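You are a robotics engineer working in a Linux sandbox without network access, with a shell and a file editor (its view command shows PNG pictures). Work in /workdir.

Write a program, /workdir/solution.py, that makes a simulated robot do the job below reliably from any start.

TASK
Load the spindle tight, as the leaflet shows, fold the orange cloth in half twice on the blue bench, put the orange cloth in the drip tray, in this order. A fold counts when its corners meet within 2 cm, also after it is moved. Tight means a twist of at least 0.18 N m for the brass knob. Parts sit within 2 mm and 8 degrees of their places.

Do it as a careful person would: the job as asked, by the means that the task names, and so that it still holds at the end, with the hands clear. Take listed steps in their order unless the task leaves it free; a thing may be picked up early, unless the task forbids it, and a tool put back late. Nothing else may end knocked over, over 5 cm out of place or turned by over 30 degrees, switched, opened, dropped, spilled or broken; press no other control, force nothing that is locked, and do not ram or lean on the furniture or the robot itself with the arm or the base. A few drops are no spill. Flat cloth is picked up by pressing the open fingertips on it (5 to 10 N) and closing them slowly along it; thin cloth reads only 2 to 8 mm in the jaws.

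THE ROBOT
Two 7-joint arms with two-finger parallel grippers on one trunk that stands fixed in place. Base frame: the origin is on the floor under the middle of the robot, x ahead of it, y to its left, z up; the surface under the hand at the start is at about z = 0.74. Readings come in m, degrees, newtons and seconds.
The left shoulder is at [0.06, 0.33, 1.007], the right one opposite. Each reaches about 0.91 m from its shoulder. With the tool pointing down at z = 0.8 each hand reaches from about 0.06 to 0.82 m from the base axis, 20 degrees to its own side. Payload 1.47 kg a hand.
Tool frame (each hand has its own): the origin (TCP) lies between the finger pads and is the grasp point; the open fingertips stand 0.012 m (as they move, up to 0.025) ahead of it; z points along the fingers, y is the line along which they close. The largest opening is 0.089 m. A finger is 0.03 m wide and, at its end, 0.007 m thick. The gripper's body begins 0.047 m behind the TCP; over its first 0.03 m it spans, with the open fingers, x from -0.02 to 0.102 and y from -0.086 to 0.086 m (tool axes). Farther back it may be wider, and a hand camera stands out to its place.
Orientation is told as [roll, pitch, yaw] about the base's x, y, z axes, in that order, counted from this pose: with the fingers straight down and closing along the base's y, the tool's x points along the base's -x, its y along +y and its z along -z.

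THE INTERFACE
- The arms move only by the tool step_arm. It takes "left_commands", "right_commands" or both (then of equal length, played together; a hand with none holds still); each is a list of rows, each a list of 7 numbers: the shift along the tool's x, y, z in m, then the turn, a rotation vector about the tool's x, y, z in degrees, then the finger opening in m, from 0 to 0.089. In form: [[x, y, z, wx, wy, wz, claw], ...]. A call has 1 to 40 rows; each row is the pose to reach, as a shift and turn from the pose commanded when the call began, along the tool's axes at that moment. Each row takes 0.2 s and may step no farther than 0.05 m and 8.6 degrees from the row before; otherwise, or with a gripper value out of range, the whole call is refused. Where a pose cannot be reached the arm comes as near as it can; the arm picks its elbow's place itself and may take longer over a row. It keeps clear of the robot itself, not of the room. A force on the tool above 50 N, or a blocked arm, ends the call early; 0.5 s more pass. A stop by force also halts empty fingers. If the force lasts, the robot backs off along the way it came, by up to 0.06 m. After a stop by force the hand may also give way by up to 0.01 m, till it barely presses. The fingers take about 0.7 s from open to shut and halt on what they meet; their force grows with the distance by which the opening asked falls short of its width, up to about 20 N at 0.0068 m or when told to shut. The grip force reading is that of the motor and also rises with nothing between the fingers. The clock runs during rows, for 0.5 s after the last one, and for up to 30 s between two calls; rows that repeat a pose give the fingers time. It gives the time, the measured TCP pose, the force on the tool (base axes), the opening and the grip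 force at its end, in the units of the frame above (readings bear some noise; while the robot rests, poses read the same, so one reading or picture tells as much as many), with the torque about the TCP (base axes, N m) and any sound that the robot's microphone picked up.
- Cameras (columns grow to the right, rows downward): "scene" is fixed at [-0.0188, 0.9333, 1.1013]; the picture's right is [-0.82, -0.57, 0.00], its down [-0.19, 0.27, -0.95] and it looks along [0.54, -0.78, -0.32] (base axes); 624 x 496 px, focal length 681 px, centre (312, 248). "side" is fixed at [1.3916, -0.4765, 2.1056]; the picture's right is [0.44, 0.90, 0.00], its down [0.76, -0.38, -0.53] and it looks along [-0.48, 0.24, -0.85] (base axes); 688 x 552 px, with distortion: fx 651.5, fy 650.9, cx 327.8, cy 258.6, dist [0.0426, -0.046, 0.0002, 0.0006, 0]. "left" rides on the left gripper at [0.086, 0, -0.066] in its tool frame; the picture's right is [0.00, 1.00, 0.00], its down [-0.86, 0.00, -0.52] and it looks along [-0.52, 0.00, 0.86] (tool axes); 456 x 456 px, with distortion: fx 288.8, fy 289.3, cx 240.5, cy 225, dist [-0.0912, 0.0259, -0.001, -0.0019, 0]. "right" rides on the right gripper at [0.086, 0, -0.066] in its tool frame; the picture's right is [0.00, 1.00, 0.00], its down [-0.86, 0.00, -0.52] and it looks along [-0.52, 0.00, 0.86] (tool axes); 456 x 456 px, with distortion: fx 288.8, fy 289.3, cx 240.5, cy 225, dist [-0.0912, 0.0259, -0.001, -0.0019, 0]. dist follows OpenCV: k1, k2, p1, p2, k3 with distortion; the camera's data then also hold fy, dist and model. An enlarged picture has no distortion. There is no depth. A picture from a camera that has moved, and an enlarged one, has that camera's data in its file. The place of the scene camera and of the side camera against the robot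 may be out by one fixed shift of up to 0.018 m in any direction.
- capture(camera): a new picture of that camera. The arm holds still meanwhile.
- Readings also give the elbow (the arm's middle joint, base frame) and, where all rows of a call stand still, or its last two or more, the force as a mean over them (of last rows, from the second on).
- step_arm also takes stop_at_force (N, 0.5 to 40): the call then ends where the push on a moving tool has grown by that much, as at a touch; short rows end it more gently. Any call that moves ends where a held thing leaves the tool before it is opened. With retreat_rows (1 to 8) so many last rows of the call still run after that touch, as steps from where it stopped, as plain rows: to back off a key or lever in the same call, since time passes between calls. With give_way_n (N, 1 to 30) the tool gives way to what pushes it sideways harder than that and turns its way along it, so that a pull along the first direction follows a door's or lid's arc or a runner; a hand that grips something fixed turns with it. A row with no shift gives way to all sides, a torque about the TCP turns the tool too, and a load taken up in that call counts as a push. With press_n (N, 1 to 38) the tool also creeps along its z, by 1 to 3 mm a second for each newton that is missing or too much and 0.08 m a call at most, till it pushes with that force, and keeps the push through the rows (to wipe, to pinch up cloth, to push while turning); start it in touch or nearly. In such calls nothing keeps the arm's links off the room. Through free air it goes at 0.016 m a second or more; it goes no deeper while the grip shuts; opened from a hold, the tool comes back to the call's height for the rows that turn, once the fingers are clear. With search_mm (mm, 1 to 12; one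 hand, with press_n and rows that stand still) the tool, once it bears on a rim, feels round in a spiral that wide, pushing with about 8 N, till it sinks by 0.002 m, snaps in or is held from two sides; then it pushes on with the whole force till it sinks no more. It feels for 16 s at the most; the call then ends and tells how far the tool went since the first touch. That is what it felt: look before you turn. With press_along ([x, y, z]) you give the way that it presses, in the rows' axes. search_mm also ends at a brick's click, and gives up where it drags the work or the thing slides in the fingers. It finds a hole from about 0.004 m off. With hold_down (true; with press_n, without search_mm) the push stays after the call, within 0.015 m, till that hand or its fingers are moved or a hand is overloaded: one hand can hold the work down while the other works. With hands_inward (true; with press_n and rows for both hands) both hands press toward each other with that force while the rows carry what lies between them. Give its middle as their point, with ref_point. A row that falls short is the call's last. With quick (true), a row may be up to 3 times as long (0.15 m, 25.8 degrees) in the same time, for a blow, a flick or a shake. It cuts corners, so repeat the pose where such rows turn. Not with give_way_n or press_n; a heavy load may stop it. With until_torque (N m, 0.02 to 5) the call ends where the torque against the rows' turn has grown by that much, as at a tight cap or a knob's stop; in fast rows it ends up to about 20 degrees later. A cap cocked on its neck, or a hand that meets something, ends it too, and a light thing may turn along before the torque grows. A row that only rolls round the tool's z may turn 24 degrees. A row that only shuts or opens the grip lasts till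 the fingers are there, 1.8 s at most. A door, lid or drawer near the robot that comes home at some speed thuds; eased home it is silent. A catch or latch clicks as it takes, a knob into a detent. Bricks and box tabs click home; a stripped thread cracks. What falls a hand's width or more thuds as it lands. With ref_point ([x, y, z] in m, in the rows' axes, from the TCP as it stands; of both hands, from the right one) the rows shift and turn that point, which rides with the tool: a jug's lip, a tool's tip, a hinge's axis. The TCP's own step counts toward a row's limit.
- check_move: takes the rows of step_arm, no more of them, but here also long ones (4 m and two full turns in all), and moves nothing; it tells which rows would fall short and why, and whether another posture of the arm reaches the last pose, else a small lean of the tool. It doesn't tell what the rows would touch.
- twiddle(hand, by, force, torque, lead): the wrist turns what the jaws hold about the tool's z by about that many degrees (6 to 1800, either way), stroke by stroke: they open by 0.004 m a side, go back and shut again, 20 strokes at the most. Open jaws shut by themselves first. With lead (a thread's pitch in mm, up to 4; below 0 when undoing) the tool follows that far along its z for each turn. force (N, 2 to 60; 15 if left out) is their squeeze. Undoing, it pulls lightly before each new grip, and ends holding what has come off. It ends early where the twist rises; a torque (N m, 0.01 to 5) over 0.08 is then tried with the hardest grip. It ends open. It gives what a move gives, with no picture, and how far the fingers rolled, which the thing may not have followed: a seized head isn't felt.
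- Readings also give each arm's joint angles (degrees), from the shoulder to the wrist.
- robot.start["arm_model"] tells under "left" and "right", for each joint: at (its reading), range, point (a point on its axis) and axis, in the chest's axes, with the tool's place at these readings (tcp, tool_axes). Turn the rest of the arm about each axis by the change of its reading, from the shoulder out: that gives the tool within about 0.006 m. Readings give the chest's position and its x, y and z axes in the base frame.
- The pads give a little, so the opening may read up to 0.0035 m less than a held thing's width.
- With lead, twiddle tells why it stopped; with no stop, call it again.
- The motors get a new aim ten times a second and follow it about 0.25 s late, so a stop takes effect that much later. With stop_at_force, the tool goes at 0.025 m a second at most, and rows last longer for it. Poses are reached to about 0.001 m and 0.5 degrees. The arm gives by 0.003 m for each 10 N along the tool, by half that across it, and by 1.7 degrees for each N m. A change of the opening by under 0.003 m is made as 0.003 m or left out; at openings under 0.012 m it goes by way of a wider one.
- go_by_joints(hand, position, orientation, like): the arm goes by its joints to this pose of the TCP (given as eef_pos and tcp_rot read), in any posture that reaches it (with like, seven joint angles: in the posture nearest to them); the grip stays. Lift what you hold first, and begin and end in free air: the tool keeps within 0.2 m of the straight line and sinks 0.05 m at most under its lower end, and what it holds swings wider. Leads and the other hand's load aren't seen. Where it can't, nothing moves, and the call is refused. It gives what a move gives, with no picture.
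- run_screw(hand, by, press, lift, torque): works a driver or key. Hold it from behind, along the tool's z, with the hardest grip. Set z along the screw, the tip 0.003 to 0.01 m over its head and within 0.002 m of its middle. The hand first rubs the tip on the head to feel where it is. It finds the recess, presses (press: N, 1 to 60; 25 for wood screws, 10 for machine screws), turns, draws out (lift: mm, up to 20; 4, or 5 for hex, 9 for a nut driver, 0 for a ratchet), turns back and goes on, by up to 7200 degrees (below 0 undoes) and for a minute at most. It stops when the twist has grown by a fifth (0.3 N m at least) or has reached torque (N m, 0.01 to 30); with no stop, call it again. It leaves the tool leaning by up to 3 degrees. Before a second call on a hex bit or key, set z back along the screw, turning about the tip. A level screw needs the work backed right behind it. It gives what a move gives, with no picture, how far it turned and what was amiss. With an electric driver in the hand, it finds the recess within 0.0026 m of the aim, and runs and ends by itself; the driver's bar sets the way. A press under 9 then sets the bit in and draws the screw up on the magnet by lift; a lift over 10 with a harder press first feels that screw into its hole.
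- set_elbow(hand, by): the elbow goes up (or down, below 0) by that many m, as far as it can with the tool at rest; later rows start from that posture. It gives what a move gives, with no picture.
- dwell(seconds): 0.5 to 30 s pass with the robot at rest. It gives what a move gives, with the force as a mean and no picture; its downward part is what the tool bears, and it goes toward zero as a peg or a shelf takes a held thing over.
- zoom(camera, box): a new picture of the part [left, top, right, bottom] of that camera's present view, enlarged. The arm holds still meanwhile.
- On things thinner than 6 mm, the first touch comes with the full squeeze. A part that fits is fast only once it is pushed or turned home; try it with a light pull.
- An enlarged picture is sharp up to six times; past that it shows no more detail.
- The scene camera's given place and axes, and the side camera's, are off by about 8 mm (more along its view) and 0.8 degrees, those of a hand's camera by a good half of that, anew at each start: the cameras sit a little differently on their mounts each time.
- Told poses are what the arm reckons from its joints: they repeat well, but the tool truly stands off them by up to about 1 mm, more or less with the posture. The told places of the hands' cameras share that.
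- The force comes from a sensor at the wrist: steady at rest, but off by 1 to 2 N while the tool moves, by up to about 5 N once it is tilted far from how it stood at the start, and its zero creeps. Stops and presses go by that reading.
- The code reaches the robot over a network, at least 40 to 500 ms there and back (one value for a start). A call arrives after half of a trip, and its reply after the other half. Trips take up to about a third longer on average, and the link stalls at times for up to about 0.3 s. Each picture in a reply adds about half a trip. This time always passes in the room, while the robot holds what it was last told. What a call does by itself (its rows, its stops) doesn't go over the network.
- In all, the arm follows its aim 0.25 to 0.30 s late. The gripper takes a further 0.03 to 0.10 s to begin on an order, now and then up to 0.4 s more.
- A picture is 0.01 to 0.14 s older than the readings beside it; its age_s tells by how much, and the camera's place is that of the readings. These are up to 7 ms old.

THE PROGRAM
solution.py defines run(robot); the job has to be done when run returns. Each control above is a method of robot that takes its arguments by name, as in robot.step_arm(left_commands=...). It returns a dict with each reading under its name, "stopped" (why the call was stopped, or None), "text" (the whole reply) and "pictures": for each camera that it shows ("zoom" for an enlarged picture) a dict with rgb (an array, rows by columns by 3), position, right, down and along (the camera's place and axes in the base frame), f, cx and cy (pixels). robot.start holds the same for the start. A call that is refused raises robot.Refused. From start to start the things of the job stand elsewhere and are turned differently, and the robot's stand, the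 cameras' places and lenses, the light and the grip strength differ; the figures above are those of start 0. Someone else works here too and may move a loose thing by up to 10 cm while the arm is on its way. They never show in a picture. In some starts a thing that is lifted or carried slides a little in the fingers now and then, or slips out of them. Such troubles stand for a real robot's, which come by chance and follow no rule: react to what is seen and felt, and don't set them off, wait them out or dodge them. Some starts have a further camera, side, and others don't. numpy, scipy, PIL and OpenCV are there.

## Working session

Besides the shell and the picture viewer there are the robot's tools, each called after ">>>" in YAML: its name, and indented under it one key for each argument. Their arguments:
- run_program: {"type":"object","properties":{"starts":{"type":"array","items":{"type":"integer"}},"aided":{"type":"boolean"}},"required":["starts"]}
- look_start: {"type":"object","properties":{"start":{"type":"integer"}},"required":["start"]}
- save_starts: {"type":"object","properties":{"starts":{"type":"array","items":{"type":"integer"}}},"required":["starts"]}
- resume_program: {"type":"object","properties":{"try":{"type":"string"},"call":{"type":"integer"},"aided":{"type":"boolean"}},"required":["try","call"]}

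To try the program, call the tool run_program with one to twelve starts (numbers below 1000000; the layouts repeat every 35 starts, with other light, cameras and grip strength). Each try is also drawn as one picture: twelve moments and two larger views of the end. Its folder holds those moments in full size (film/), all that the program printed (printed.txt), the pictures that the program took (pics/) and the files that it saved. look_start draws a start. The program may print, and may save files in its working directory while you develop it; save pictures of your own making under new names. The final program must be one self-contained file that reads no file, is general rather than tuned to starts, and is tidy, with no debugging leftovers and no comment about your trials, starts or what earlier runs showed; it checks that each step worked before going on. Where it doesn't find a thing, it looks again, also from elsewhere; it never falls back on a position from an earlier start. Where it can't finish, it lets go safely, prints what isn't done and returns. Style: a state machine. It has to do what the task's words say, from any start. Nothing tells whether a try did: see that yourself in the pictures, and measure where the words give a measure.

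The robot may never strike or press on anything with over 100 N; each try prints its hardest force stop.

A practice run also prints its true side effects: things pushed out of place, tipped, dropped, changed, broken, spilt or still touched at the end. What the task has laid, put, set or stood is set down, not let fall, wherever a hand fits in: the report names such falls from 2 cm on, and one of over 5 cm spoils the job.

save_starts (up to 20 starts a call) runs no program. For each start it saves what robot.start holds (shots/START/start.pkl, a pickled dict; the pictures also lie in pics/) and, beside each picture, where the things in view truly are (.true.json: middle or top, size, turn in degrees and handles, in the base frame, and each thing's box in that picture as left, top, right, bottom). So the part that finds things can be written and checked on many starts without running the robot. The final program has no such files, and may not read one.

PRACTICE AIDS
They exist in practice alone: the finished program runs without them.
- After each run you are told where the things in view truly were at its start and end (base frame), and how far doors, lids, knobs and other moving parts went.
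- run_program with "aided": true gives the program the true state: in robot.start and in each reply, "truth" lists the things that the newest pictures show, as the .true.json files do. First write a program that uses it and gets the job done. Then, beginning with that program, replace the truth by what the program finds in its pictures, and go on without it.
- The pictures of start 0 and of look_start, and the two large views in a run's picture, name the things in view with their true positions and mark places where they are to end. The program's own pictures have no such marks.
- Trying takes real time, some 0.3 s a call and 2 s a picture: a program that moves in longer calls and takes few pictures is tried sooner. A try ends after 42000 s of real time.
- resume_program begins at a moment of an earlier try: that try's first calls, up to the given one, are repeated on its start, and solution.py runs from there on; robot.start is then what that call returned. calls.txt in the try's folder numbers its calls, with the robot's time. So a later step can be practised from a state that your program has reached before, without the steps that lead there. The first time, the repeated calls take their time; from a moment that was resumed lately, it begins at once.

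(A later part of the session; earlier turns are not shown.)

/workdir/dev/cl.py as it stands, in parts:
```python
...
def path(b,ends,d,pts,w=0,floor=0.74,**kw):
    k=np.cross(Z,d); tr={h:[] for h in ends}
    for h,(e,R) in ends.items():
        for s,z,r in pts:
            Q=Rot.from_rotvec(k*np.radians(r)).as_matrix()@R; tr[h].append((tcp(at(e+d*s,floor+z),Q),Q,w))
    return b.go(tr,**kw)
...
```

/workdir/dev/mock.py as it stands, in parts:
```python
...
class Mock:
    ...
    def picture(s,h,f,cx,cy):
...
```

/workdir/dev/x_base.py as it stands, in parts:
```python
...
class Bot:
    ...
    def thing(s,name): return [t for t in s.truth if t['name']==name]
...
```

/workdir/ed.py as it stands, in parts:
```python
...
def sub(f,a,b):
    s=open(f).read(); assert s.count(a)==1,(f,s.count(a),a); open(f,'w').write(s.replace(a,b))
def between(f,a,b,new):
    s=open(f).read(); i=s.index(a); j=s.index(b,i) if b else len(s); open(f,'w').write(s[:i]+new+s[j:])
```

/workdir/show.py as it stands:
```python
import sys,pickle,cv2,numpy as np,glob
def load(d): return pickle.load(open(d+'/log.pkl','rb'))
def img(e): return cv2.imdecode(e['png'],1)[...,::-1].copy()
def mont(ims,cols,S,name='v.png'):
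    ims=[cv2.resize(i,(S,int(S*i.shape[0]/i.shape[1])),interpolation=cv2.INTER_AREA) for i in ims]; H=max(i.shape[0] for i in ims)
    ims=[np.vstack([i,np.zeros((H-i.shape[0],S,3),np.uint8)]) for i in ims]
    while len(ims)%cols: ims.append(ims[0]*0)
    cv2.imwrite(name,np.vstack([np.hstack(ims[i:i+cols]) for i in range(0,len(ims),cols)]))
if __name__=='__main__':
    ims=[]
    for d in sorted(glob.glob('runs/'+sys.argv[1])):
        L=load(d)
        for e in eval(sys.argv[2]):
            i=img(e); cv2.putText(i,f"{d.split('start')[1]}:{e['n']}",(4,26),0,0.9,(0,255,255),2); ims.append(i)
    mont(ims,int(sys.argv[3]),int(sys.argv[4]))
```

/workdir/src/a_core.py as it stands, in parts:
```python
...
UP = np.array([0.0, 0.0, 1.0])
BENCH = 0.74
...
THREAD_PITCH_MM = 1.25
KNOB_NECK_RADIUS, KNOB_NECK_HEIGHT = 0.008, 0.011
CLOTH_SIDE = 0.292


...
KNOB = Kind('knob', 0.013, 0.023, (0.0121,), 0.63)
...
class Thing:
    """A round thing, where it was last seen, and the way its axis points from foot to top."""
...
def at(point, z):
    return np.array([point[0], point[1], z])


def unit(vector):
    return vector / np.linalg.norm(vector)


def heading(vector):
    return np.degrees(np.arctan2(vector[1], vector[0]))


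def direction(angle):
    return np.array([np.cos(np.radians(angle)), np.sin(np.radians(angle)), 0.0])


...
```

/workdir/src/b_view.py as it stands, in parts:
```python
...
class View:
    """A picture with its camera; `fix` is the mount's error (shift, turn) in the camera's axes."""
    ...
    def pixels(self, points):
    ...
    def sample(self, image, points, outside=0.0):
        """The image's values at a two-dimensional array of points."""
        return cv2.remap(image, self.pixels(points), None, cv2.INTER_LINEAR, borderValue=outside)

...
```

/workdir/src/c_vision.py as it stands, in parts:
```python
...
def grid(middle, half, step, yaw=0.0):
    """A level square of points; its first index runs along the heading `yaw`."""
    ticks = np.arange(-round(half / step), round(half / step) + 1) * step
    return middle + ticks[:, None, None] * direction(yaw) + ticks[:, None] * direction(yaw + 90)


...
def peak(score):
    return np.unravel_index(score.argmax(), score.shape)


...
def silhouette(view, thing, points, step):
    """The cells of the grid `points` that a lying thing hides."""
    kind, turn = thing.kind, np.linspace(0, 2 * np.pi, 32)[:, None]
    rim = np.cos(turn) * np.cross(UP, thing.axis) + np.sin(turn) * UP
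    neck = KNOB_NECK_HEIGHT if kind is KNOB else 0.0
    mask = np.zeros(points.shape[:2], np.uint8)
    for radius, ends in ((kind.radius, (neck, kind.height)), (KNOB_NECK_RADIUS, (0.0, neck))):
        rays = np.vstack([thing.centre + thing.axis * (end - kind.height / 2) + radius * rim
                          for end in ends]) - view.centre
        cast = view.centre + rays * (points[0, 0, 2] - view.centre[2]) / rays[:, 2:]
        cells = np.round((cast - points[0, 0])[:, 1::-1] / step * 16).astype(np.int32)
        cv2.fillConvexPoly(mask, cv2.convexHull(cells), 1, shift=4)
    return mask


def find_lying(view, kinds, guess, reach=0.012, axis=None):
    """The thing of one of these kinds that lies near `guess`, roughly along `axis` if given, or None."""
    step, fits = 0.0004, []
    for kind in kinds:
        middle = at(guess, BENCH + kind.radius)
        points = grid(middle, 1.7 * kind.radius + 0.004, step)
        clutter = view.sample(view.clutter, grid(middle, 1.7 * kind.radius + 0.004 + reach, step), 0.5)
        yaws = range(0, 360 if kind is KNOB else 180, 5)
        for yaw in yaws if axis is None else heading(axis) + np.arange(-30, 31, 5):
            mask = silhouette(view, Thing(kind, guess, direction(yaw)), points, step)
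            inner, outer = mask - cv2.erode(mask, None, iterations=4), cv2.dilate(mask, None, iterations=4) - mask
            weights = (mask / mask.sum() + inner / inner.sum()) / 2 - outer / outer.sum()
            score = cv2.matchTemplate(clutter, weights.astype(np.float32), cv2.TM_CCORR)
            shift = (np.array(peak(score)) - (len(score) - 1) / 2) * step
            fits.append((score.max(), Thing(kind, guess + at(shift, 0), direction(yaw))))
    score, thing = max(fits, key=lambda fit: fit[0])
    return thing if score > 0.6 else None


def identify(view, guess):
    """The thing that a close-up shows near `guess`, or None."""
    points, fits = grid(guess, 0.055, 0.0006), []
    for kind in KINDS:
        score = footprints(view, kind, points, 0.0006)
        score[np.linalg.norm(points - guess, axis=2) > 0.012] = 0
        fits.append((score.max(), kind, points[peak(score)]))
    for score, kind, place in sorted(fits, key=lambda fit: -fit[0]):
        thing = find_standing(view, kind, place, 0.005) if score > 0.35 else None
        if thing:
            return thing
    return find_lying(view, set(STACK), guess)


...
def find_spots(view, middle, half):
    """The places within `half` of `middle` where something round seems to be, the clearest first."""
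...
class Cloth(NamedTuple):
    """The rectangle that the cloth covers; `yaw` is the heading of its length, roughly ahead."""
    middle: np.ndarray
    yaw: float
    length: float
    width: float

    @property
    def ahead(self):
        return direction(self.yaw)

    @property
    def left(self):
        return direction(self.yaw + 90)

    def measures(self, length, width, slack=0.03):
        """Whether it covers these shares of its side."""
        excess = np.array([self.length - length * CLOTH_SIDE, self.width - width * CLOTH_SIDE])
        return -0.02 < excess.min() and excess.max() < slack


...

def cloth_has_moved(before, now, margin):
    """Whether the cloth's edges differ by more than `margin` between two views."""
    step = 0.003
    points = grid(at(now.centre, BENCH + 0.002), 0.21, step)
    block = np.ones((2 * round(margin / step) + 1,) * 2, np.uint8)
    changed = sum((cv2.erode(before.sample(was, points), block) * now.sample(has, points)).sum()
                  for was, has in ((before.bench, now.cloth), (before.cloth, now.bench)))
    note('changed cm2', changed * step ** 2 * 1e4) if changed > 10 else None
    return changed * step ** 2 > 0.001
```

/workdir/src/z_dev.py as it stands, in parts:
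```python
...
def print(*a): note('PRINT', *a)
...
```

View /workdir/v.png

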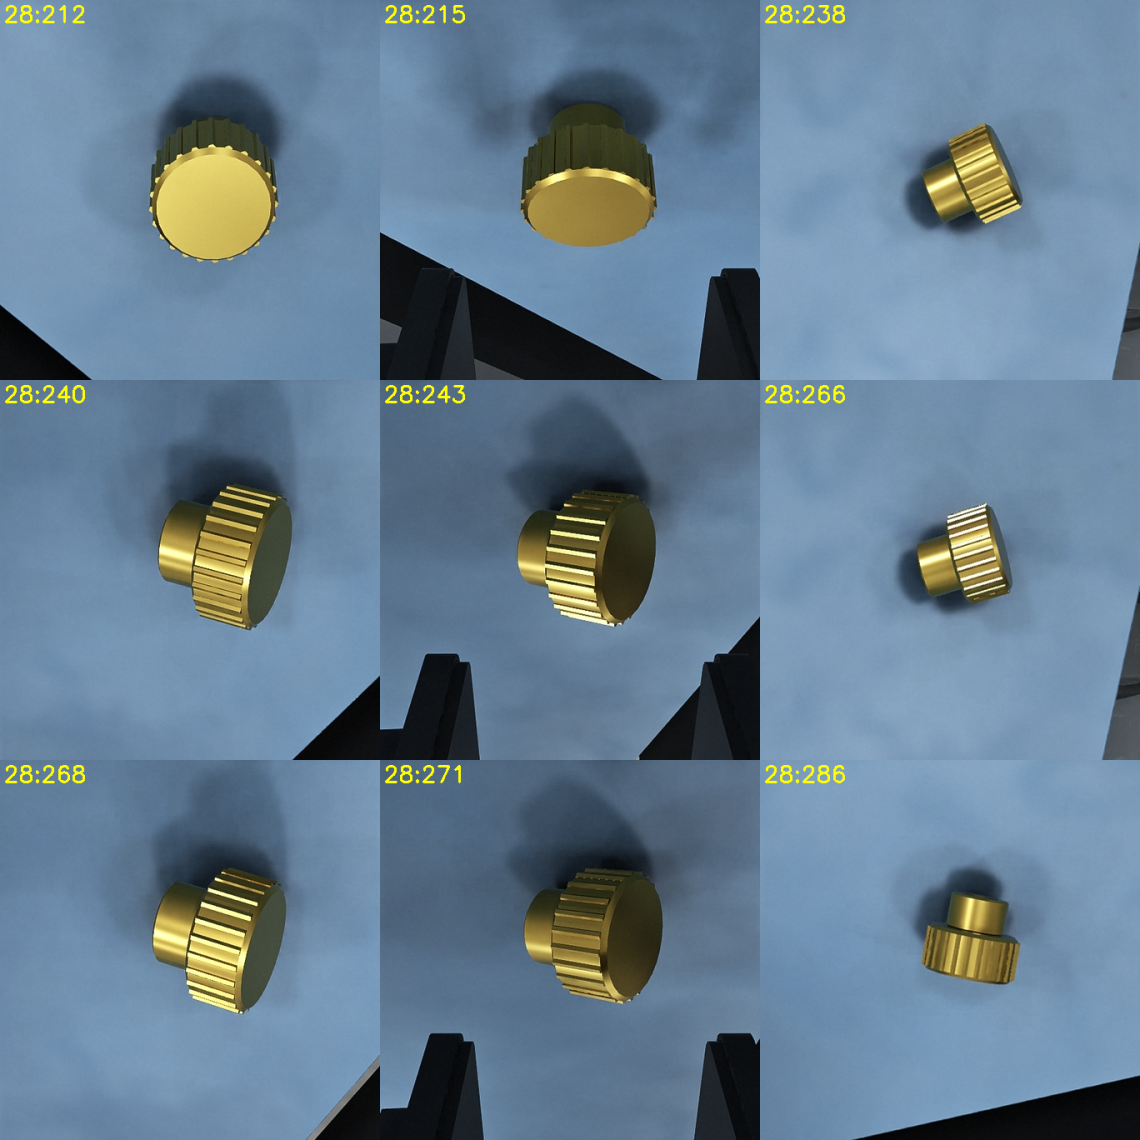

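```bash
cd /workdir && for d in runs/*/; do if [ -f $d/dbg.txt ] && grep -q "left the tool\|held t\|has left the fingers" $d/dbg.txt; then echo "$d $(grep -B2 'held th\|has left the fingers' $d/dbg.txt | grep -v '^--' | cut -c1-60 | tr '\n' '|' | cut -c1-260)"; fi; done; ls -d runs/*/ | wc -l; grep -l "screw_down" runs/*/dbg.txt | wc -l
```

```text
runs/012_start6/ {'W': 0.04, 'off': 0.005}|[3]  t11.1 p[0.4364, 0.0536, 0.7665] e[0. 0. 0.] r[-0.3, -0.|[3]  t11.1 p[0.4143, -0.1978, 0.7665] e[0. 0. 0.] r[0.1, 0.1|
runs/018_start2/    w [(0.0026, 12.5), (0.0026, 27.7)]|    pinched [[-33, 159, 1], [-7, -125, 1], [-7, -124, 2], [-|   ! 26 stopped in row 3 (left hand): the held thing left th|   w [(0.0035, 10.3), (0.0026, 27.2)]|    pinched [[-35, 156, 1], [-15, -127, 1], [-3, -120, 2], [| 
runs/018_start7/    w [(0.0042, 18.4), (0.0027, 23.9)]|    pinched [[-11, 136, 1], [-14, -123, 1], [-4, -117, 2], [|   ! 53 stopped in row 3 (left hand): the held thing left th|   w [(0.0042, 24.1), (0.0046, 24.0)]|    pinched [[-4, 130, 1], [-8, -126, 1], [0, -118, 2], [-2,| 
runs/021_start6/ {'a': 0.144, 'pr': 3, 'WR': 0.055}|   ! 6 stopped in row 11 (left hand): the held thing left th|
runs/022_start3/ {'lean': 27, 'p': 4, 'off': 0.005, 'ins': 0.001}|   ! 6 stopped in row 11 (left hand): the held thing left th|
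runs/022_start9/     done [[82, 143, 1], [55, -154, 1], [69, -153, 1], [80, 1|    strip [[14, 149, 1], [-14, -149, 1], [0, -147, 1], [12, |   ! 18 stopped in row 11 (left hand): the held thing left t|
runs/030_start3/ held spacer [ 0.4  0.2 -0.7] 0|[73] fetch 102.1|  ! 83 stopped in row 5 (left hand): the held thing left the|  File "solution.py", line 247, in sweep|    raise (Slipped if 'left the tool' in stopped else Troubl|<run_path>.Slipped: stopped in row 5 (left hand):
runs/031_start0/ twiddle 120 0.3 0.8442 1.0, 0.0001], [-0.0004, -0.0001, 1.0]|[170] let_go_of_spindle 375.5|  ! 172 stopped in row 5 (right hand): the held thing left t|
runs/031_start3/ seat 0.0002|[93] fetch 134.5|  ! 103 stopped in row 7 (left hand): the held thing left th|  sound 103 heard: thud|TROUBLE stopped in row 7 (left hand): the held thing left th|
runs/033_start0/ [87] thread 113.6|[95] fetch 125.0|  ! 105 stopped in row 7 (left hand): the held thing left th|  sound 105 heard: thud|PRINT fetch: stopped in row 7 (left hand): the held thing le|  search 190 ['the left tool went since the first touch: [-0|[193] fetch 244.6|
runs/034_start0/ [93] thread 116.2|[103] fetch 128.6|  ! 113 stopped in row 4 (left hand): the held thing left th|PRINT lift_off: stopped in row 4 (left hand): the held thing|[167] fetch 205.3|[177] thread 217.2|  ! 178 stopped in row 6 (left hand): the held thing left th|  so
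runs/034_start3/ [56] thread 67.9|[65] fetch 81.0|  ! 75 stopped in row 7 (left hand): the held thing left the|  sound 75 heard: thud|PRINT lift_off: stopped in row 7 (left hand): the held thing|[122] thread 141.9|[132] fetch 155.1|  ! 142 stopped in row 5 (left hand): the hel
runs/035_start0/ [59] inspect_cloth 89.0|cloth [ 0.465 -0.134] yaw -4 size [148.6, 296.7] own [[70, 1|  ! 66 stopped in row 11 (right hand): the held thing left t|
runs/035_start1/ d 0.0|[62] fold_once 82.5|  ! 70 stopped in row 11 (left hand): the held thing left th|
runs/036_start0/ [151] thread 184.7|[160] fetch 195.3|  ! 169 stopped in row 7 (left hand): the held thing left th|  sound 169 heard: thud|PRINT lift_off: stopped in row 7 (left hand): the held thing|
runs/036_start13/ [47] fetch 59.7|[56] thread 72.4|  ! 63 stopped in row 2 (left hand): the held thing left the|PRINT thread: the spacer has left the fingers|
runs/037_start0/ [2] fold_once 6.6|pinch [0.0024, 0.0041]|  ! 20 stopped in row 13 (left hand): the held thing left th|
runs/037_start2/ [2] fold_once 6.9|pinch [0.0029, 0.0032]|  ! 46 stopped in row 5 (left hand): the held thing left the|
runs/038_start16/ [18] fold_again 55.2|plan ['left', 'right'] 0.0 6|  ! 26 stopped in row 11 (right hand): the held thing left t|
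runs/039_start0/ [128] fetch 180.4|[138] thread 192.6|  ! 139 stopped in row 7 (left hand): the held thing left th|  sound 139 heard: thud|PRINT thread: stopped in row 7 (left hand): the held thing l|[217] thread 295.6|[226] fetch 305.5|  ! 236 stopped in row 7 (left hand): th
runs/039_start13/   search 131 ['the left tool went since the first touch: [0.|[135] fetch 209.7|  ! 145 stopped in row 5 (left hand): the held thing left th|PRINT lift_off: stopped in row 5 (left hand): the held thing|
runs/039_start3/   search 147 ['the left tool went since the first touch: [-0|[151] fetch 187.6|  ! 161 stopped in row 7 (left hand): the held thing left th|PRINT lift_off: stopped in row 7 (left hand): the held thing|
runs/040_start0/ [67] fetch 84.5|[77] thread 97.3|  ! 78 stopped in row 5 (left hand): the held thing left the|  sound 78 heard: thud|PRINT thread: stopped in row 5 (left hand): the held thing l|
runs/040_start21/ [357] fold_again 882.5|plan ['left', 'right'] 0.0 6|  ! 368 stopped in row 11 (right hand): the held thing left |PRINT fold_again: the fingers did not catch the cloth|[408] recover 1024.3|  ! 410 stopped in row 3 (left hand): the held thing left th|
runs/040_start27/ [53] thread 72.2|[63] fetch 87.0|  ! 72 stopped in row 5 (left hand): the held thing left the|PRINT lift_off: stopped in row 5 (left hand): the held thing|[187] fetch 241.1|[196] hold_base 253.1|  ! 197 stopped in row 6 (left hand): the held thing left th|  so
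runs/042_start4/ [0] wake 0.0|[2] fold_once 7.2|  ! 11 stopped in row 11 (left hand): the held thing left th|
runs/044_start21/ p5 2.4 27.7|r4 2.9 27.3|  ! 24 stopped in row 28 (right hand): the held thing left t|
runs/046_start21/   ! 9 stopped in row 11 (right hand): the held thing left th|n15 [4.8, 2.4] 27.4 -0.3|i16 [3.6, 2.4] 27.5 0.1|  ! 46 stopped in row 1 (right hand): the held thing left th|  File "solution.py", line 279, in sweep|    raise Trouble(stopped)|<run_path>.Trouble: s
runs/047_start21/   ! 9 stopped in row 1 (right hand): the held thing left the|
runs/050_start11/ [114] fetch 182.1|[124] thread 196.0|  ! 125 stopped in row 4 (left hand): the held thing left th|  sound 125 heard: thud|PRINT thread: stopped in row 4 (left hand): the held thing l|
runs/050_start12/ [47] fetch 58.8|[57] thread 73.7|  ! 58 stopped in row 4 (left hand): the held thing left the|PRINT thread: stopped in row 4 (left hand): the held thing l|
runs/050_start28/ [101] thread 127.4|[110] fetch 139.1|  ! 120 stopped in row 5 (left hand): the held thing left th|PRINT lift_off: stopped in row 5 (left hand): the held thing|  spot err 210 spindle [-2.3, 0.4]|[210] fetch 261.9|  ! 220 stopped in row 5 (left hand): the held t
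191
37
```

```bash
cd /workdir && python3 show.py '050_start15' '[e for e in L if 264<=e["n"]<=284]' 4 400; python3 - <<'E'
import pickle
L=pickle.load(open('/workdir/runs/050_start15/log.pkl','rb'))
print([(e['n'],e['cam'],e['state']) for e in L if 240<e['n']<300])
E
```

```text
[(249, 'left', 'inspect_cloth'), (254, 'left', 'fold_again'), (257, 'right', 'fold_again'), (269, 'left', 'inspect_cloth'), (272, 'right', 'stow'), (276, 'right', 'stow'), (283, 'left', 'inspect_cloth'), (286, 'right', 'stow'), (290, 'right', 'stow'), (297, 'left', 'inspect_cloth')]
```

View /workdir/v.png

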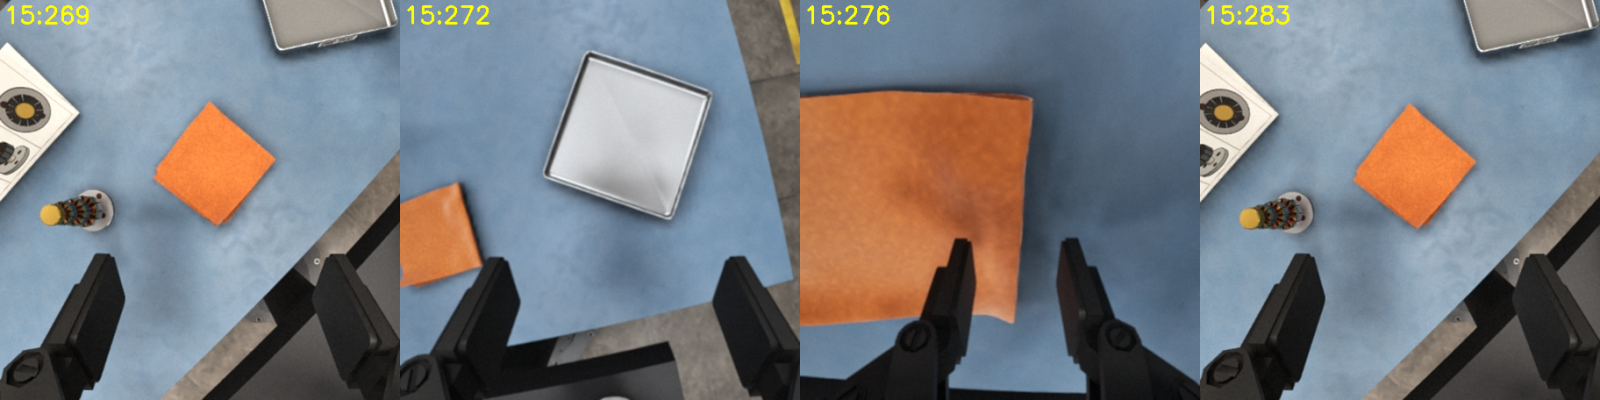

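```bash
cd /workdir && cat > dev/t21.py <<'E'
import sys; sys.path.insert(0,'/workdir')
import pickle,cv2,numpy as np
src=open('/workdir/src/a_core.py').read()+open('/workdir/src/b_view.py').read()+open('/workdir/src/c_vision.py').read()
def note(*a): print(*a)
exec(src)
def V(e): return View(dict(e['pic'],rgb=cv2.imdecode(e['png'],1)),e['fix'])
L={e['n']:e for e in pickle.load(open('/workdir/runs/050_start15/log.pkl','rb'))}
b,n=V(L[269]),V(L[276])
step=0.003
points = grid(at(n.centre, BENCH + 0.002), 0.21, step)
block=np.ones((11,11),np.uint8)
A=cv2.erode(b.sample(b.bench,points),block)*n.sample(n.cloth,points)
B=cv2.erode(b.sample(b.cloth,points),block)*n.sample(n.bench,points)
print(A.sum()*.09,B.sum()*.09)
ims=[cv2.remap(v.picture['rgb'],v.pixels(points),None,1)[...,::-1] for v in (b,n)]+[np.uint8(np.dstack([A,B,n.sample(n.cloth,points)*.5])*255)]
ims=[cv2.resize(i,(456,456)) for i in ims]+[np.uint8(np.dstack([n.bench,n.cloth*0,n.cloth])*255)]
cv2.imwrite('/workdir/v.png',np.hstack(ims))
print([t for t in L[276]['truth'] if 'cloth' in t['name']])
E
python3 dev/t21.py
```

```text
13.305453 0.0
[{'name': 'orange cloth', 'centre': [0.471, -0.098, 0.744], 'corners': [[0.387, -0.044, 0.741], [0.402, -0.177, 0.754], [0.548, -0.17, 0.756], [0.529, -0.014, 0.742]], 'top_z': 0.767, 'own_corners': [[0.529, -0.014, 0.742], [0.525, -0.016, 0.741], [0.536, -0.033, 0.741], [0.536, -0.028, 0.746]], 'lies_open': 0.27}]
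```

View /workdir/v.png

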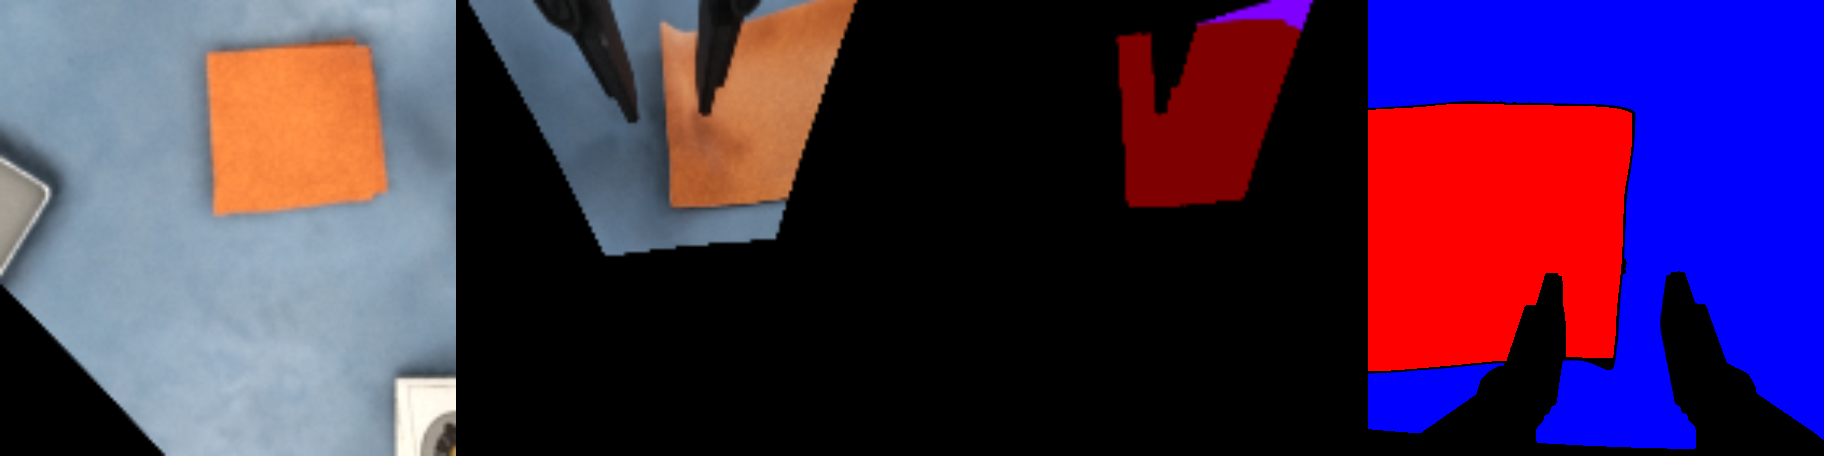

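```bash
cd /workdir && cat src/s_res.py; cat ed.py bld mk2 mall; ls dev; cat dev/mock*.py | head -220; grep -n "fix" runs/050_start28/dbg.txt; sed -n '/\[210\]/,/\[239\]/p' runs/050_start28/dbg.txt
```

```text
def START(job):
    arms = job.arms; job.tight = job.calibrated = True; job.loaded = 7; job.folds = 1; H = (LEFT, RIGHT)
    job.eyes.fix[LEFT] = np.array(FIX_); job.spindle = Thing(DISC, [0.582, 0.078]); job.cloth = Cloth(np.array([0.462, -0.185, BENCH]), -7.0, 0.1495, 0.3)
    for h in H: arms.aim[h] = arms.aim[h].opened(0.0)
    arms.play({h: [arms.aim[h].opened(0.04)] for h in H}, ramp=8, hold=2, press_n=9); job.misses = 1
    job.wake = job.recover; job.run()
FIX_ = [-0.00034541778775460145, -0.005354683960439201, 0.007323512262988944, -0.0063156327345329595, 5.6811345926277303e-05, 0.0012737123000903326]
A,B,C,D,Z=('/workdir/src/%s.py'%n for n in ('a_core','b_view','c_vision','d_job','z_dev'))
def sub(f,a,b):
    s=open(f).read(); assert s.count(a)==1,(f,s.count(a),a); open(f,'w').write(s.replace(a,b))
def between(f,a,b,new):
    s=open(f).read(); i=s.index(a); j=s.index(b,i) if b else len(s); open(f,'w').write(s[:i]+new+s[j:])
#!/bin/bash
# bld file...: joins src files into solution.py
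cd /workdir; f=""; for a in "$@"; do f="$f src/$a.py"; done; cat $f > solution.py; python3 -m py_compile solution.py
#!/bin/bash
# mk2 START events...: runs the mock and prints the log compactly
cd /workdir; python3 dev/mock.py "$@" | tail -1; awk '/^\[/{printf "%s ",substr($2,1,7);next}/twiddle|pinch/{next}{print substr($0,1,220)}' /tmp/mock/dbg.txt
#!/bin/bash
# mall [events]: the mock on all layouts
cd /workdir; export OMP_NUM_THREADS=1 OPENBLAS_NUM_THREADS=1
one() { n=$1; shift; MOCKDIR=/tmp/mock$n python3 dev/mock.py $n "$@" >/tmp/mock_$n.out 2>&1; echo "$n $(grep -c put_down /tmp/mock$n/dbg.txt)p $(grep '^plan' /tmp/mock$n/dbg.txt | tail -1 | sed "s/plan \['\(.\)[^]]*\]/\1/") $(grep 'PRINT\|rror\|Traceback' /tmp/mock$n/dbg.txt | sed 's/PRINT The spindle is loaded.*/OK/; s/PRINT //' | uniq -c | sed 's/^ *1 //; s/^ *//' | tr '\n' ';' | cut -c1-200)"; }
export -f one; seq 0 34 | xargs -P2 -I{} bash -c "one {} $*" | sort -n | tr '\n' '|'
cl.py
data.py
e1.py
e10.py
e11.py
e12.py
e13.py
e14.py
e15.py
e16.py
e17.py
e18.py
e19.py
e2.py
e20.py
e21.py
e22.py
e23.py
e24.py
e3.py
e4.py
e5.py
e6.py
e7.py
e8.py
e9.py
kin.py
lay.py
mock.py
r1.py
r2.py
r3.py
r4.py
r5.py
t1.py
t10.py
t11.py
t12.py
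t13.py
t14.py
t15.py
t16.py
t17.py
t18.py
t19.py
t2.py
t20.py
t21.py
t3.py
t4.py
t5.py
t6.py
t7.py
t8.py
t9.py
truth.py
x_base.py
"""Crude stand-in for the robot, only to exercise the program's logic: python3 dev/mock.py START [event...]"""
import sys,os,pickle,json,numpy as np,cv2
from scipy.spatial.transform import Rotation as Ro
W=os.environ.get('MOCKDIR','/tmp/mock'); os.makedirs(W,exist_ok=True); os.chdir(W)
G={'__name__':'solution'}; exec(compile(open('/workdir/solution.py').read(),'/workdir/solution.py','exec'),G)
UP=np.array([0,0,1.]); B=0.74; D=G['direction']; reach=G['finger_reach']
NAMES={'dipping spindle':'DISC','white spacer':'SPACER','large stator':'LARGE','medium stator':'MEDIUM','small stator':'SMALL','brass knob':'KNOB'}
class P:
    def __init__(s,name,c): s.name=name; s.k=G[NAMES[name]]; s.c=np.array([c[0],c[1],B+s.k.height/2]); s.a=UP.copy(); s.on=False
    def low(s): return s.c[2]-abs(s.a[2])*s.k.height/2-np.sqrt(max(0,1-s.a[2]**2))*s.k.radius
class Mock:
    class Refused(Exception): pass
    def __init__(s,n,events):
        s.start=pickle.load(open(f'/workdir/shots/{n}/start.pkl','rb')); s.ev=events; s.t=0; s.grasps=0; s.tw=0; s.press=0
        T={}
        for cam in ('side','scene','right','left'):
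            f=f'/workdir/shots/{n}/pics/000_{cam}.true.json'
            if os.path.exists(f):
                for t in json.load(open(f))['things']:
                    if 'centre' in t: T[(t['name'],tuple(t['centre']))]=t
        T=list(T.values()); s.parts=[P(t['name'],t['centre']) for t in T if t['name'] in NAMES]; s.sp=[p for p in s.parts if p.name=='dipping spindle'][0]
        g=lambda n,d: ([t for t in T if t['name']==n] or [d])[0]
        t=g('leaflet',dict(centre=[.85,.25,0],yaw=-90)); s.ln=D(t['yaw']+90); s.le=np.r_[t['centre'][:2],B]-s.ln*0.0965
        t=g('drip tray',dict(centre=[.5,-.45,0],yaw=-80)); s.tray=(np.r_[t['centre'][:2],B+.02],t['yaw'])
        s.cloth=[np.r_[g('orange cloth',0)['centre'][:2],B+.002],4.,.297,.286]; s.pinched=False
        s.p={h:np.array(s.start[h+'_eef_pos']) for h in ('left','right')}; s.A={h:G['tool_axes'](*s.start[h+'_tcp_rot']) for h in s.p}; s.w={h:.0888 for h in s.p}; s.held=None; s.f={h:0 for h in s.p}; s.engaged=False
    def reply(s,stopped=None,**k):
        s.t+=1; r=dict(stopped=stopped,text='',time_s=s.t,pictures={},**k)
        for h in s.p: r.update({h+'_eef_pos':s.p[h].round(4).tolist(),h+'_tcp_rot':Ro.from_matrix(s.A[h]@np.diag([-1.,1,-1])).as_euler('xyz',degrees=True).round(1).tolist(),h+'_gripper_width':s.w[h],h+'_wrist_force':[0,0,s.f[h]],h+'_wrist_torque':[0,0,0],h+'_grip_force':0,h+'_joint angles':[0]*6+[(G['heading'](s.A[h][:,1])-90-G['heading'](s.p[h]-[.06,.33 if h=='left' else -.33,0]))%360-180]})
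        return r
    def event(s,name):
        for e in s.ev:
            if e.startswith(f'{name}{s.grasps}'): s.ev.remove(e); return e
    def support(s,c,me=None):
        if np.linalg.norm((c-s.sp.c)[:2])<0.006: return max(p.c[2]+p.k.height/2 for p in s.parts if p is not me and (p.on or p is s.sp))
        return B
    def drop(s):
        p=s.held; s.held=None; z=s.support(p.c,p); p.on=z>B
        if p.on: p.c[:2]=s.sp.c[:2]
        p.a=UP*np.sign(p.a[2]) if abs(p.a[2])>0.7 else G['unit'](p.a*[1,1,0]); p.c[2]+=z-p.low()
    def put(s,h,p,A):
        s.p[h],s.A[h]=p,A
        if h=='left' and s.held: s.held.c=p+A@s.rel[0]; s.held.a=A@s.rel[1]
    def step_arm(s,stop_at_force=None,press_n=None,hold_down=None,**k):
        C={h:k[h+'_commands'] for h in s.p if h+'_commands' in k}; base={h:(s.p[h].copy(),s.A[h].copy()) for h in C}
        for h in C:
            R=np.array([[0]*7]+C[h]); assert 1<=len(C[h])<=40
            if np.linalg.norm(np.diff(R[:,:3],axis=0),axis=1).max()>0.05 or max(np.degrees((Ro.from_rotvec(a,degrees=True).inv()*Ro.from_rotvec(b,degrees=True)).magnitude()) for a,b in zip(R[:-1,3:6],R[1:,3:6]))>8.6 or not 0<=R[:,6].min()<=R[:,6].max()<=0.089: raise s.Refused('row too long')
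        for i in range(len(C[h])):
            for h in C:
                row=np.array(C[h][i]); p=base[h][0]+base[h][1]@row[:3]; A=base[h][1]@Ro.from_rotvec(row[3:6],degrees=True).as_matrix(); old=s.p[h]; s.f[h]=20 if hold_down else 0
                if s.engaged and h=='left' and s.held and p[2]>old[2]: s.f[h]=-5; p=old
                s.put(h,p,A); w=row[6]; tip=p+A[:,2]*reach(s.w[h])
                if h=='left' and s.held:
                    q=s.held
                    if w>s.w[h]+0.002: s.drop(); s.engaged=False; s.w[h]=w; continue
                    e=q.low()>B+0.05 and s.event('slip') or q.low()<0.83 and s.support(q.c,q)>B and s.event('shaft')
                    if e:
                        if 'lie' in e: q.a=D(40); q.c+=[0.02,0.03,0]
                        if 'flip' in e: q.a=-UP
                        if 'leaf' in e: q.a=np.cross(UP,s.ln); q.c=s.le-s.ln*0.58*q.k.radius-q.a*0.1
                        s.drop(); s.w[h]=w; return s.reply('the held thing left the tool')
                    z=s.support(q.c,q); z=0.8485 if q.name=='brass knob' and z>B else z
                    if q.low()<z-1e-6 and stop_at_force: s.put(h,p+UP*(z-q.low()),A); s.engaged=z==0.8485; return s.reply('as much as was asked')
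                    continue
                if stop_at_force and p[2]<old[2]:
                    z=(B+0.008+0.0135 if A[2,2]>-0.7 else B) if h=='right' else s.support(tip) if s.w[h]<0.01 else B
                    if tip[2]<z: s.put(h,p+UP*(z-tip[2]),A); return s.reply('as much as was asked')
                for q in s.parts if h=='left' else []:
                    l=A.T@(q.c-tip)
                    if q is not s.sp and abs(l[1])<0.01 and abs(l[0])<0.016:
                        if -0.05>l[2] or l[2]>0.002:
                            if 0<l[2]<0.05 and not q.on and s.event('move'): q.c+=[-0.03,0.04,0]
                            continue
                        size=q.k.height if abs(A[:,1]@q.a)>0.8 else 2*q.k.radius
                        if w<size and l[2]>-0.017: s.held=q; q.on=False; q.c-=A[:,1]*l[1]; s.rel=(A.T@(q.c-p),A.T@q.a); w=size; s.grasps+=1
                if press_n and w<0.004 and tip[2]<B+0.03: w=0.0045; s.pinched=True
                if s.pinched and w<0.004: w=0.0045
                if s.pinched and w>0.015 and not press_n:
                    s.pinched=False; c=s.cloth
                    if c[2]>0.2: c[2]/=2; c[0][0]=0.46
                    elif c[3]>0.2: c[3]/=2; c[0][1]+=0.04
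                    else: s.cloth=[s.tray[0]-UP*0.008,s.tray[1],c[2],c[3]]
                s.w[h]=w
        return s.reply()
    def go_by_joints(s,hand,position,orientation,like): s.put(hand,np.array(position),G['tool_axes'](*orientation)); return s.reply()
    def twiddle(s,**k): s.tw+=1; return s.reply('the twist at the wrist rose to the torque asked for' if s.tw>1 else None)
    def dwell(s,**k): return s.reply()
    def picture(s,h,f,cx,cy):
        sin,cos=np.sin(np.radians(31.1)),np.cos(np.radians(31.1)); M=s.A[h]@np.array([[0,1,0],[-cos,0,-sin],[-sin,0,cos]]).T
        pic=dict(position=s.p[h]+s.A[h]@[.086,0,-.066],right=M[:,0],down=M[:,1],along=M[:,2],f=f,cx=cx,cy=cy); v=G['View'](pic,np.array([.003,-.002,.006,.005,-.004,.003]))
        im=np.full((456,456,3),110,np.uint8)
        def poly(X,col):
            X=np.vstack([np.linspace(a,b,12 if len(X)<9 else 1) for a,b in zip(X,np.roll(X,1,0))]); X=X[(X-v.centre)@v.axes[:,2]>0.02]
            if len(X)>2: cv2.fillConvexPoly(im,cv2.convexHull(np.round(v.pixels(X)*16).astype(np.int32)),col,cv2.LINE_AA,4)
        def rect(c,yaw,a,b): return np.array([c+D(yaw)*i*a/2+D(yaw+90)*j*b/2 for i,j in ((1,1),(1,-1),(-1,-1),(-1,1))])
        def circ(c,a,r): u=G['unit'](np.cross(a,[.3,.5,.8])); t=np.linspace(0,2*np.pi,48)[:,None]; return c+r*(np.cos(t)*u+np.sin(t)*np.cross(a,u))
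        for x in np.arange(.25,.95,.1):
            for y in np.arange(-.65,.55,.1): poly(rect(np.array([x,y,B]),0,.104,.104),(125,160,185))
        poly(rect(s.tray[0],s.tray[1],.225,.225),(190,190,190)); poly(rect(*s.cloth),(235,135,60))
        l=np.cross(UP,s.ln)*.21; up=s.ln*.153+UP*.265; poly(np.array([s.le+l,s.le-l,s.le-l+up,s.le+l+up]),(225,222,215))
        for q in sorted(s.parts,key=lambda q:q.c[2]):
            k=q.k; e=q.a*k.height/2; side,top={'w':((200,200,195),(240,240,235)),'d':((90,90,95),(200,200,200)),'b':((150,120,30),(235,200,80))}.get(q.name[0],((35,40,45),(70,66,62)))
            up=np.sign((v.centre-q.c)@q.a); lo=q.c-e+q.a*0.009*(q.name[0]=='b'); poly(np.vstack([circ(lo,q.a,k.radius),circ(q.c+e,q.a,k.radius)]),side)
            if q.name[0]=='b' and (up<0 or not q.a[2]): poly(np.vstack([circ(lo,q.a,.0085),circ(q.c-e,q.a,.0085)]),(120,100,30))
            rings=((0.0121,),(.0042,.0085))[int(up<0)] if q.name[0]=='b' else k.rings if q.name[0] in 'wd' else (*k.rings,k.radius)
            for r in rings[::-1]: poly(circ(q.c+e*up,q.a,r),(30,30,30) if r<0.005 else top if r==rings[-1] else (210,210,210))
        poly(np.vstack([circ(np.r_[s.sp.c[:2],max(.7480,min(.85,s.support(s.sp.c)))],UP,.004),circ(np.r_[s.sp.c[:2],.85],UP,.004)]),(150,150,150))
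        pic['rgb']=np.clip(im+np.random.normal(0,2,im.shape),0,255).astype(np.uint8); return pic
    def truth(s): return [dict(name=p.name,centre=p.c.copy(),tilt=round(np.degrees(np.arccos(np.clip(p.a[2],-1,1))))) for p in s.parts]
    def capture(s,camera): r=s.reply(truth=s.truth()); r['pictures'][camera]=s.picture(camera,288.8,240.5,225); return r
    def zoom(s,camera,box):
        assert 0<=box[0]<box[2]<=456 and 0<=box[1]<box[3]<=456,box
        z=456/(box[2]-box[0]); r=s.reply(truth=s.truth()); r['pictures']['zoom']=s.picture(camera,288.8*z,(240.5-box[0])*z,(225-box[1])*z); return r
m=Mock(int(sys.argv[1]),sys.argv[2:]); G['run'](m)
print('stack',len([p for p in m.parts if p.on]),'loose',[(p.name,p.c.round(3).tolist(),p.a.round(1).tolist()) for p in m.parts if not p.on and ('-v' in sys.argv)],'leaflet',m.le.round(2),m.ln.round(2),'unused',m.ev)
7:fix [-2.3, 2.8, 1.1] [-0.03 -0.47  0.16]
[210] fetch 261.9
  ! 220 stopped in row 5 (left hand): the held thing left the tool; the commanded pose is now the measured one
PRINT lift_off: stopped in row 5 (left hand): the held thing left the tool; the commanded pose is now the measured one
[220] recover 275.2
[225] survey 280.0
seen 5 views 1 missing [] maxerr 2 [('knob', array([0.261, 0.235]), array([-0.82, -0.57,  0.  ]), 65)]
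[238] fetch 298.3
PRINT fetch: the fingers missed the knob
[247] recover 309.4
[252] survey 315.7
seen 5 views 1 missing [] maxerr 2 [('knob', array([0.26 , 0.237]), array([-0.87, -0.5 ,  0.  ]), 65)]
[266] fetch 334.8
  ! 274 stopped in row 1 (left hand): the force on the tool passed its limit at 50 N (the readings are from after the stop); the
PRINT fetch: the fingers missed the knob
[275] recover 347.4
[280] survey 354.4
seen 2 views 1 missing [] maxerr 4 [('knob', array([0.273, 0.246]), array([-0.94,  0.34,  0.  ]), 66)]
[286] fetch 361.0
PRINT fetch: there is no room for the hand
[286] recover 361.0
[291] survey 366.3
seen 2 views 1 missing [] maxerr 4 [('knob', array([0.273, 0.246]), array([-0.94,  0.34,  0.  ]), 66)]
[297] fetch 370.3
PRINT fetch: there is no room for the hand
[297] recover 370.3
[302] survey 375.4
seen 2 views 1 missing [] maxerr 4 [('knob', array([0.273, 0.246]), array([-0.94,  0.34,  0.  ]), 66)]
[308] fetch 379.5
PRINT fetch: there is no room for the hand
[308] recover 379.5
[313] survey 384.6
seen 2 views 1 missing [] maxerr 4 [('knob', array([0.273, 0.246]), array([-0.94,  0.34,  0.  ]), 66)]
[319] fetch 388.6
PRINT fetch: there is no room for the hand
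[319] recover 388.6
[324] survey 393.8
seen 7 views 1 missing [] maxerr 2 [('knob', array([0.27 , 0.244]), array([-0.91,  0.42,  0.  ]), 66)]
[342] fetch 418.9
PRINT fetch: there is no room for the hand
[342] recover 418.9
[347] survey 424.9
seen 2 views 1 missing [] maxerr 3 [('knob', array([0.272, 0.246]), array([-0.94,  0.34,  0.  ]), 66)]
[353] fetch 430.2
PRINT fetch: there is no room for the hand
[353] recover 430.2
[358] survey 435.3
seen 7 views 1 missing [] maxerr 2 [('knob', array([0.27 , 0.245]), array([-0.91,  0.42,  0.  ]), 66)]
[376] fetch 461.3
PRINT fetch: there is no room for the hand
[376] recover 461.3
[381] survey 466.5
seen 2 views 1 missing [] maxerr 3 [('knob', array([0.272, 0.246]), array([-0.94,  0.34,  0.  ]), 66)]
[387] fetch 471.9
PRINT fetch: there is no room for the hand
[387] give_up 471.9
PRINT Not done: the spindle is not loaded tight; the cloth is not folded twice; the cloth is not in the drip tray.
seats [-0.0, -0.3, -0.1, -0.0, -1.9, -0.3] spot errs [1.4, 64.3] time 477.0 pics 140
```

```bash
cd /workdir && python3 - <<'E'
from ed import *
sub(A,'''    @property
    def height(self):
        return self.kind.height if self.axis[2] else 2 * self.kind.radius
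''','''    @property
    def lies(self):
        return abs(self.axis[2]) < 0.5

    @property
    def height(self):
        return 2 * self.kind.radius if self.lies else self.kind.height
''')
sub(C,'''    rim = np.cos(turn) * np.cross(UP, thing.axis) + np.sin(turn) * UP
''','''    side = unit(np.cross(UP, thing.axis))
    rim = np.cos(turn) * side + np.sin(turn) * np.cross(thing.axis, side)
''')
between(C,'''        yaws = range(0, 360 if kind is KNOB else 180, 5)''','''    score, thing = max(fits''','''        yaws = range(0, 360 if kind is KNOB else 180, 5) if axis is None else heading(axis) + np.arange(-30, 31, 5)
        for yaw, slope in product(yaws, (0.0, KNOB_SLOPE) if kind is KNOB else (0.0,)):
            way = unit(direction(yaw) + UP * slope)
            mask = silhouette(view, Thing(kind, guess, way), points, step)
            inner, outer = mask - cv2.erode(mask, None, iterations=4), cv2.dilate(mask, None, iterations=4) - mask
            weights = (mask / mask.sum() + inner / inner.sum()) / 2 - outer / outer.sum()
            score = cv2.matchTemplate(clutter, weights.astype(np.float32), cv2.TM_CCORR)
            shift = (np.array(peak(score)) - (len(score) - 1) / 2) * step
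            fits.append((score.max(), Thing(kind, guess + at(shift, 0), way)))
''')
sub(A,'''KNOB_NECK_RADIUS, KNOB_NECK_HEIGHT = 0.008, 0.011
''','''KNOB_NECK_RADIUS, KNOB_NECK_HEIGHT = 0.008, 0.011
KNOB_SLOPE = 0.45                   # of its axis, when it lies on both its head and its neck
''')
between(C,'def cloth_has_moved',None,'''def cloth_has_moved(before, now, margin, arch):
    """Whether the cloth's edges differ by over `margin` between two views; it may stand `arch` high."""
    step = 0.003
    points = grid(at(now.centre, BENCH + 0.002), 0.21, step)
    block = np.ones((2 * round(margin / step) + 1,) * 2, np.uint8)
    changed = sum((cv2.erode(before.sample(was, points), block)
                   * now.sample(has, points) * now.sample(has, points + UP * arch)).sum()
                  for was, has in ((before.bench, now.cloth), (before.cloth, now.bench)))
    note('changed cm2', changed * step ** 2 * 1e4) if changed > 10 else None
    return changed * step ** 2 > 0.001
''')
E
cat > dev/t22.py <<'E'
import sys; sys.path.insert(0,'/workdir')
import pickle,cv2,numpy as np,time
src=open('/workdir/src/a_core.py').read()+open('/workdir/src/b_view.py').read()+open('/workdir/src/c_vision.py').read().replace("    score, thing = max(fits, key=lambda fit: fit[0])\n","    score, thing = max(fits, key=lambda fit: fit[0]); print('  best',round(score,2),'other slope',round(max([f[0] for f in fits if f[1].axis[2]!=thing.axis[2] or f[1].kind is not thing.kind]),2),end=' ')\n")
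def note(*a): print(*a)
exec(src)
def V(e): return View(dict(e['pic'],rgb=cv2.imdecode(e['png'],1)),e['fix'])
L={e['n']:e for e in pickle.load(open('/workdir/runs/050_start15/log.pkl','rb'))}
print(cloth_has_moved(V(L[269]),V(L[276]),0.015,0.028))
L=pickle.load(open('/workdir/runs/050_start28/log.pkl','rb'))
for e in L:
    if 226<e['n']<330:
        t=[t for t in e['truth'] if t['name']=='brass knob']
        if not t: print(e['n'],'-'); continue
        t=t[0]; v=V(e); c=at(t['centre'],BENCH)
        if e['kind_of']=='capture':
            s=[p for p in find_spots(v,c,0.1) if np.linalg.norm(p-c)<0.02]; print(e['n'],'capture px',v.pixels(c[None])[0].round(),s); continue
        if np.linalg.norm(e['guess']-c)>0.03: continue
        t0=time.time(); th=identify(v,e['guess']) if e['tag']=='identify' else find_lying(v,[KNOB],c)
        print(e['n'],e['tag'],th and (th.kind.name,((th.place-c)*1000).round(1)[:2],round(heading(th.axis)),th.axis[2].round(2)),t['yaw'],round(time.time()-t0,1))
E
python3 dev/t22.py
```

```text
False
227 capture px [286. 411.] [array([0.262, 0.231, 0.74 ])]
230 capture px [270. 277.] [array([0.258, 0.229, 0.74 ])]
  best 0.6 other slope 0.57 231 identify None -41.0 0.5
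233 capture px [238. 483.] []
235 capture px [325. 395.] [array([0.254, 0.229, 0.74 ])]
237 capture px [321. 166.] [array([0.26 , 0.231, 0.74 ])]
  best 0.64 other slope 0.62 238 identify ('knob', array([0.8, 1.8]), -145, np.float64(0.0)) -41.0 0.5
  best 0.7 other slope 0.63 240 locate ('knob', array([-1.6, -1.2]), -145, np.float64(0.41)) -41.0 0.2
  best 0.73 other slope 0.69 243 locate ('knob', array([-1.6,  0.8]), -150, np.float64(0.41)) -41.0 0.2
254 capture px [284. 411.] [array([0.26 , 0.235, 0.74 ])]
257 capture px [271. 278.] [array([0.258, 0.235, 0.74 ])]
  best 0.6 other slope 0.58 258 identify None -38.0 0.5
260 capture px [235. 484.] []
263 capture px [325. 395.] [array([0.258, 0.235, 0.74 ])]
265 capture px [324. 168.] [array([0.258, 0.235, 0.74 ])]
  best 0.62 other slope 0.61 266 identify ('knob', array([0.4, 1.8]), -150, np.float64(0.0)) -38.0 0.5
  best 0.68 other slope 0.65 268 locate ('knob', array([-0.8,  0. ]), -155, np.float64(0.41)) -38.0 0.2
  best 0.7 other slope 0.66 271 locate ('knob', array([-1.2,  0.8]), -155, np.float64(0.41)) -38.0 0.2
282 capture px [276. 405.] [array([0.269, 0.248, 0.74 ])]
285 capture px [263. 275.] [array([0.267, 0.246, 0.74 ])]
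  best 0.61 other slope 0.57 286 identify ('knob', array([ 3.8, -0.4]), 160, np.float64(0.0)) 3.0 0.5
293 capture px [277. 406.] [array([0.271, 0.246, 0.74 ])]
296 capture px [261. 275.] [array([0.267, 0.246, 0.74 ])]
  best 0.61 other slope 0.57 297 identify ('knob', array([4.2, 0. ]), 160, np.float64(0.0)) 3.0 0.5
304 capture px [278. 406.] [array([0.271, 0.248, 0.74 ])]
307 capture px [261. 275.] [array([0.267, 0.246, 0.74 ])]
  best 0.61 other slope 0.57 308 identify ('knob', array([ 4.2, -0.4]), 160, np.float64(0.0)) 3.0 0.5
315 capture px [277. 406.] [array([0.271, 0.246, 0.74 ])]
318 capture px [261. 275.] [array([0.267, 0.246, 0.74 ])]
  best 0.61 other slope 0.57 319 identify ('knob', array([3.8, 0. ]), 160, np.float64(0.0)) 3.0 0.5
326 capture px [277. 406.] [array([0.271, 0.246, 0.74 ])]
329 capture px [262. 274.] [array([0.267, 0.244, 0.74 ])]
```

```bash
cd /workdir && cat > dev/t23.py <<'E'
import sys; sys.path.insert(0,'/workdir')
import pickle,cv2,numpy as np,time
src=open('/workdir/src/a_core.py').read()+open('/workdir/src/b_view.py').read()+open('/workdir/src/c_vision.py').read().replace("return thing if score > 0.6 else None","return thing")
def note(*a): print(*a)
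exec(src)
def V(e): return View(dict(e['pic'],rgb=cv2.imdecode(e['png'],1)),e['fix'])
L={e['n']:e for e in pickle.load(open('/workdir/runs/050_start28/log.pkl','rb'))}
top,bot=[],[]
for n in (231,238,240,243,286):
    e=L[n]; t=[t for t in e['truth'] if t['name']=='brass knob'][0]; v=V(e); c=at(t['centre'],BENCH)
    th=find_lying(v,[KNOB],c); P=grid(th.centre,0.028,0.0002); m=silhouette(v,th,P,0.0002)
    im=cv2.remap(v.picture['rgb'],v.pixels(P),None,1)[...,::-1].copy(); cl=np.uint8(np.dstack([v.sample(v.clutter,P)*200]*3))
    for i in (im,cl): cv2.drawContours(i,cv2.findContours(m,0,1)[0],-1,(0,0,255),1)
    top.append(im); bot.append(cl)
cv2.imwrite('/workdir/v.png',np.vstack([np.hstack(top),np.hstack(bot)]))
E
python3 dev/t23.py
```

```text
(no output)
```

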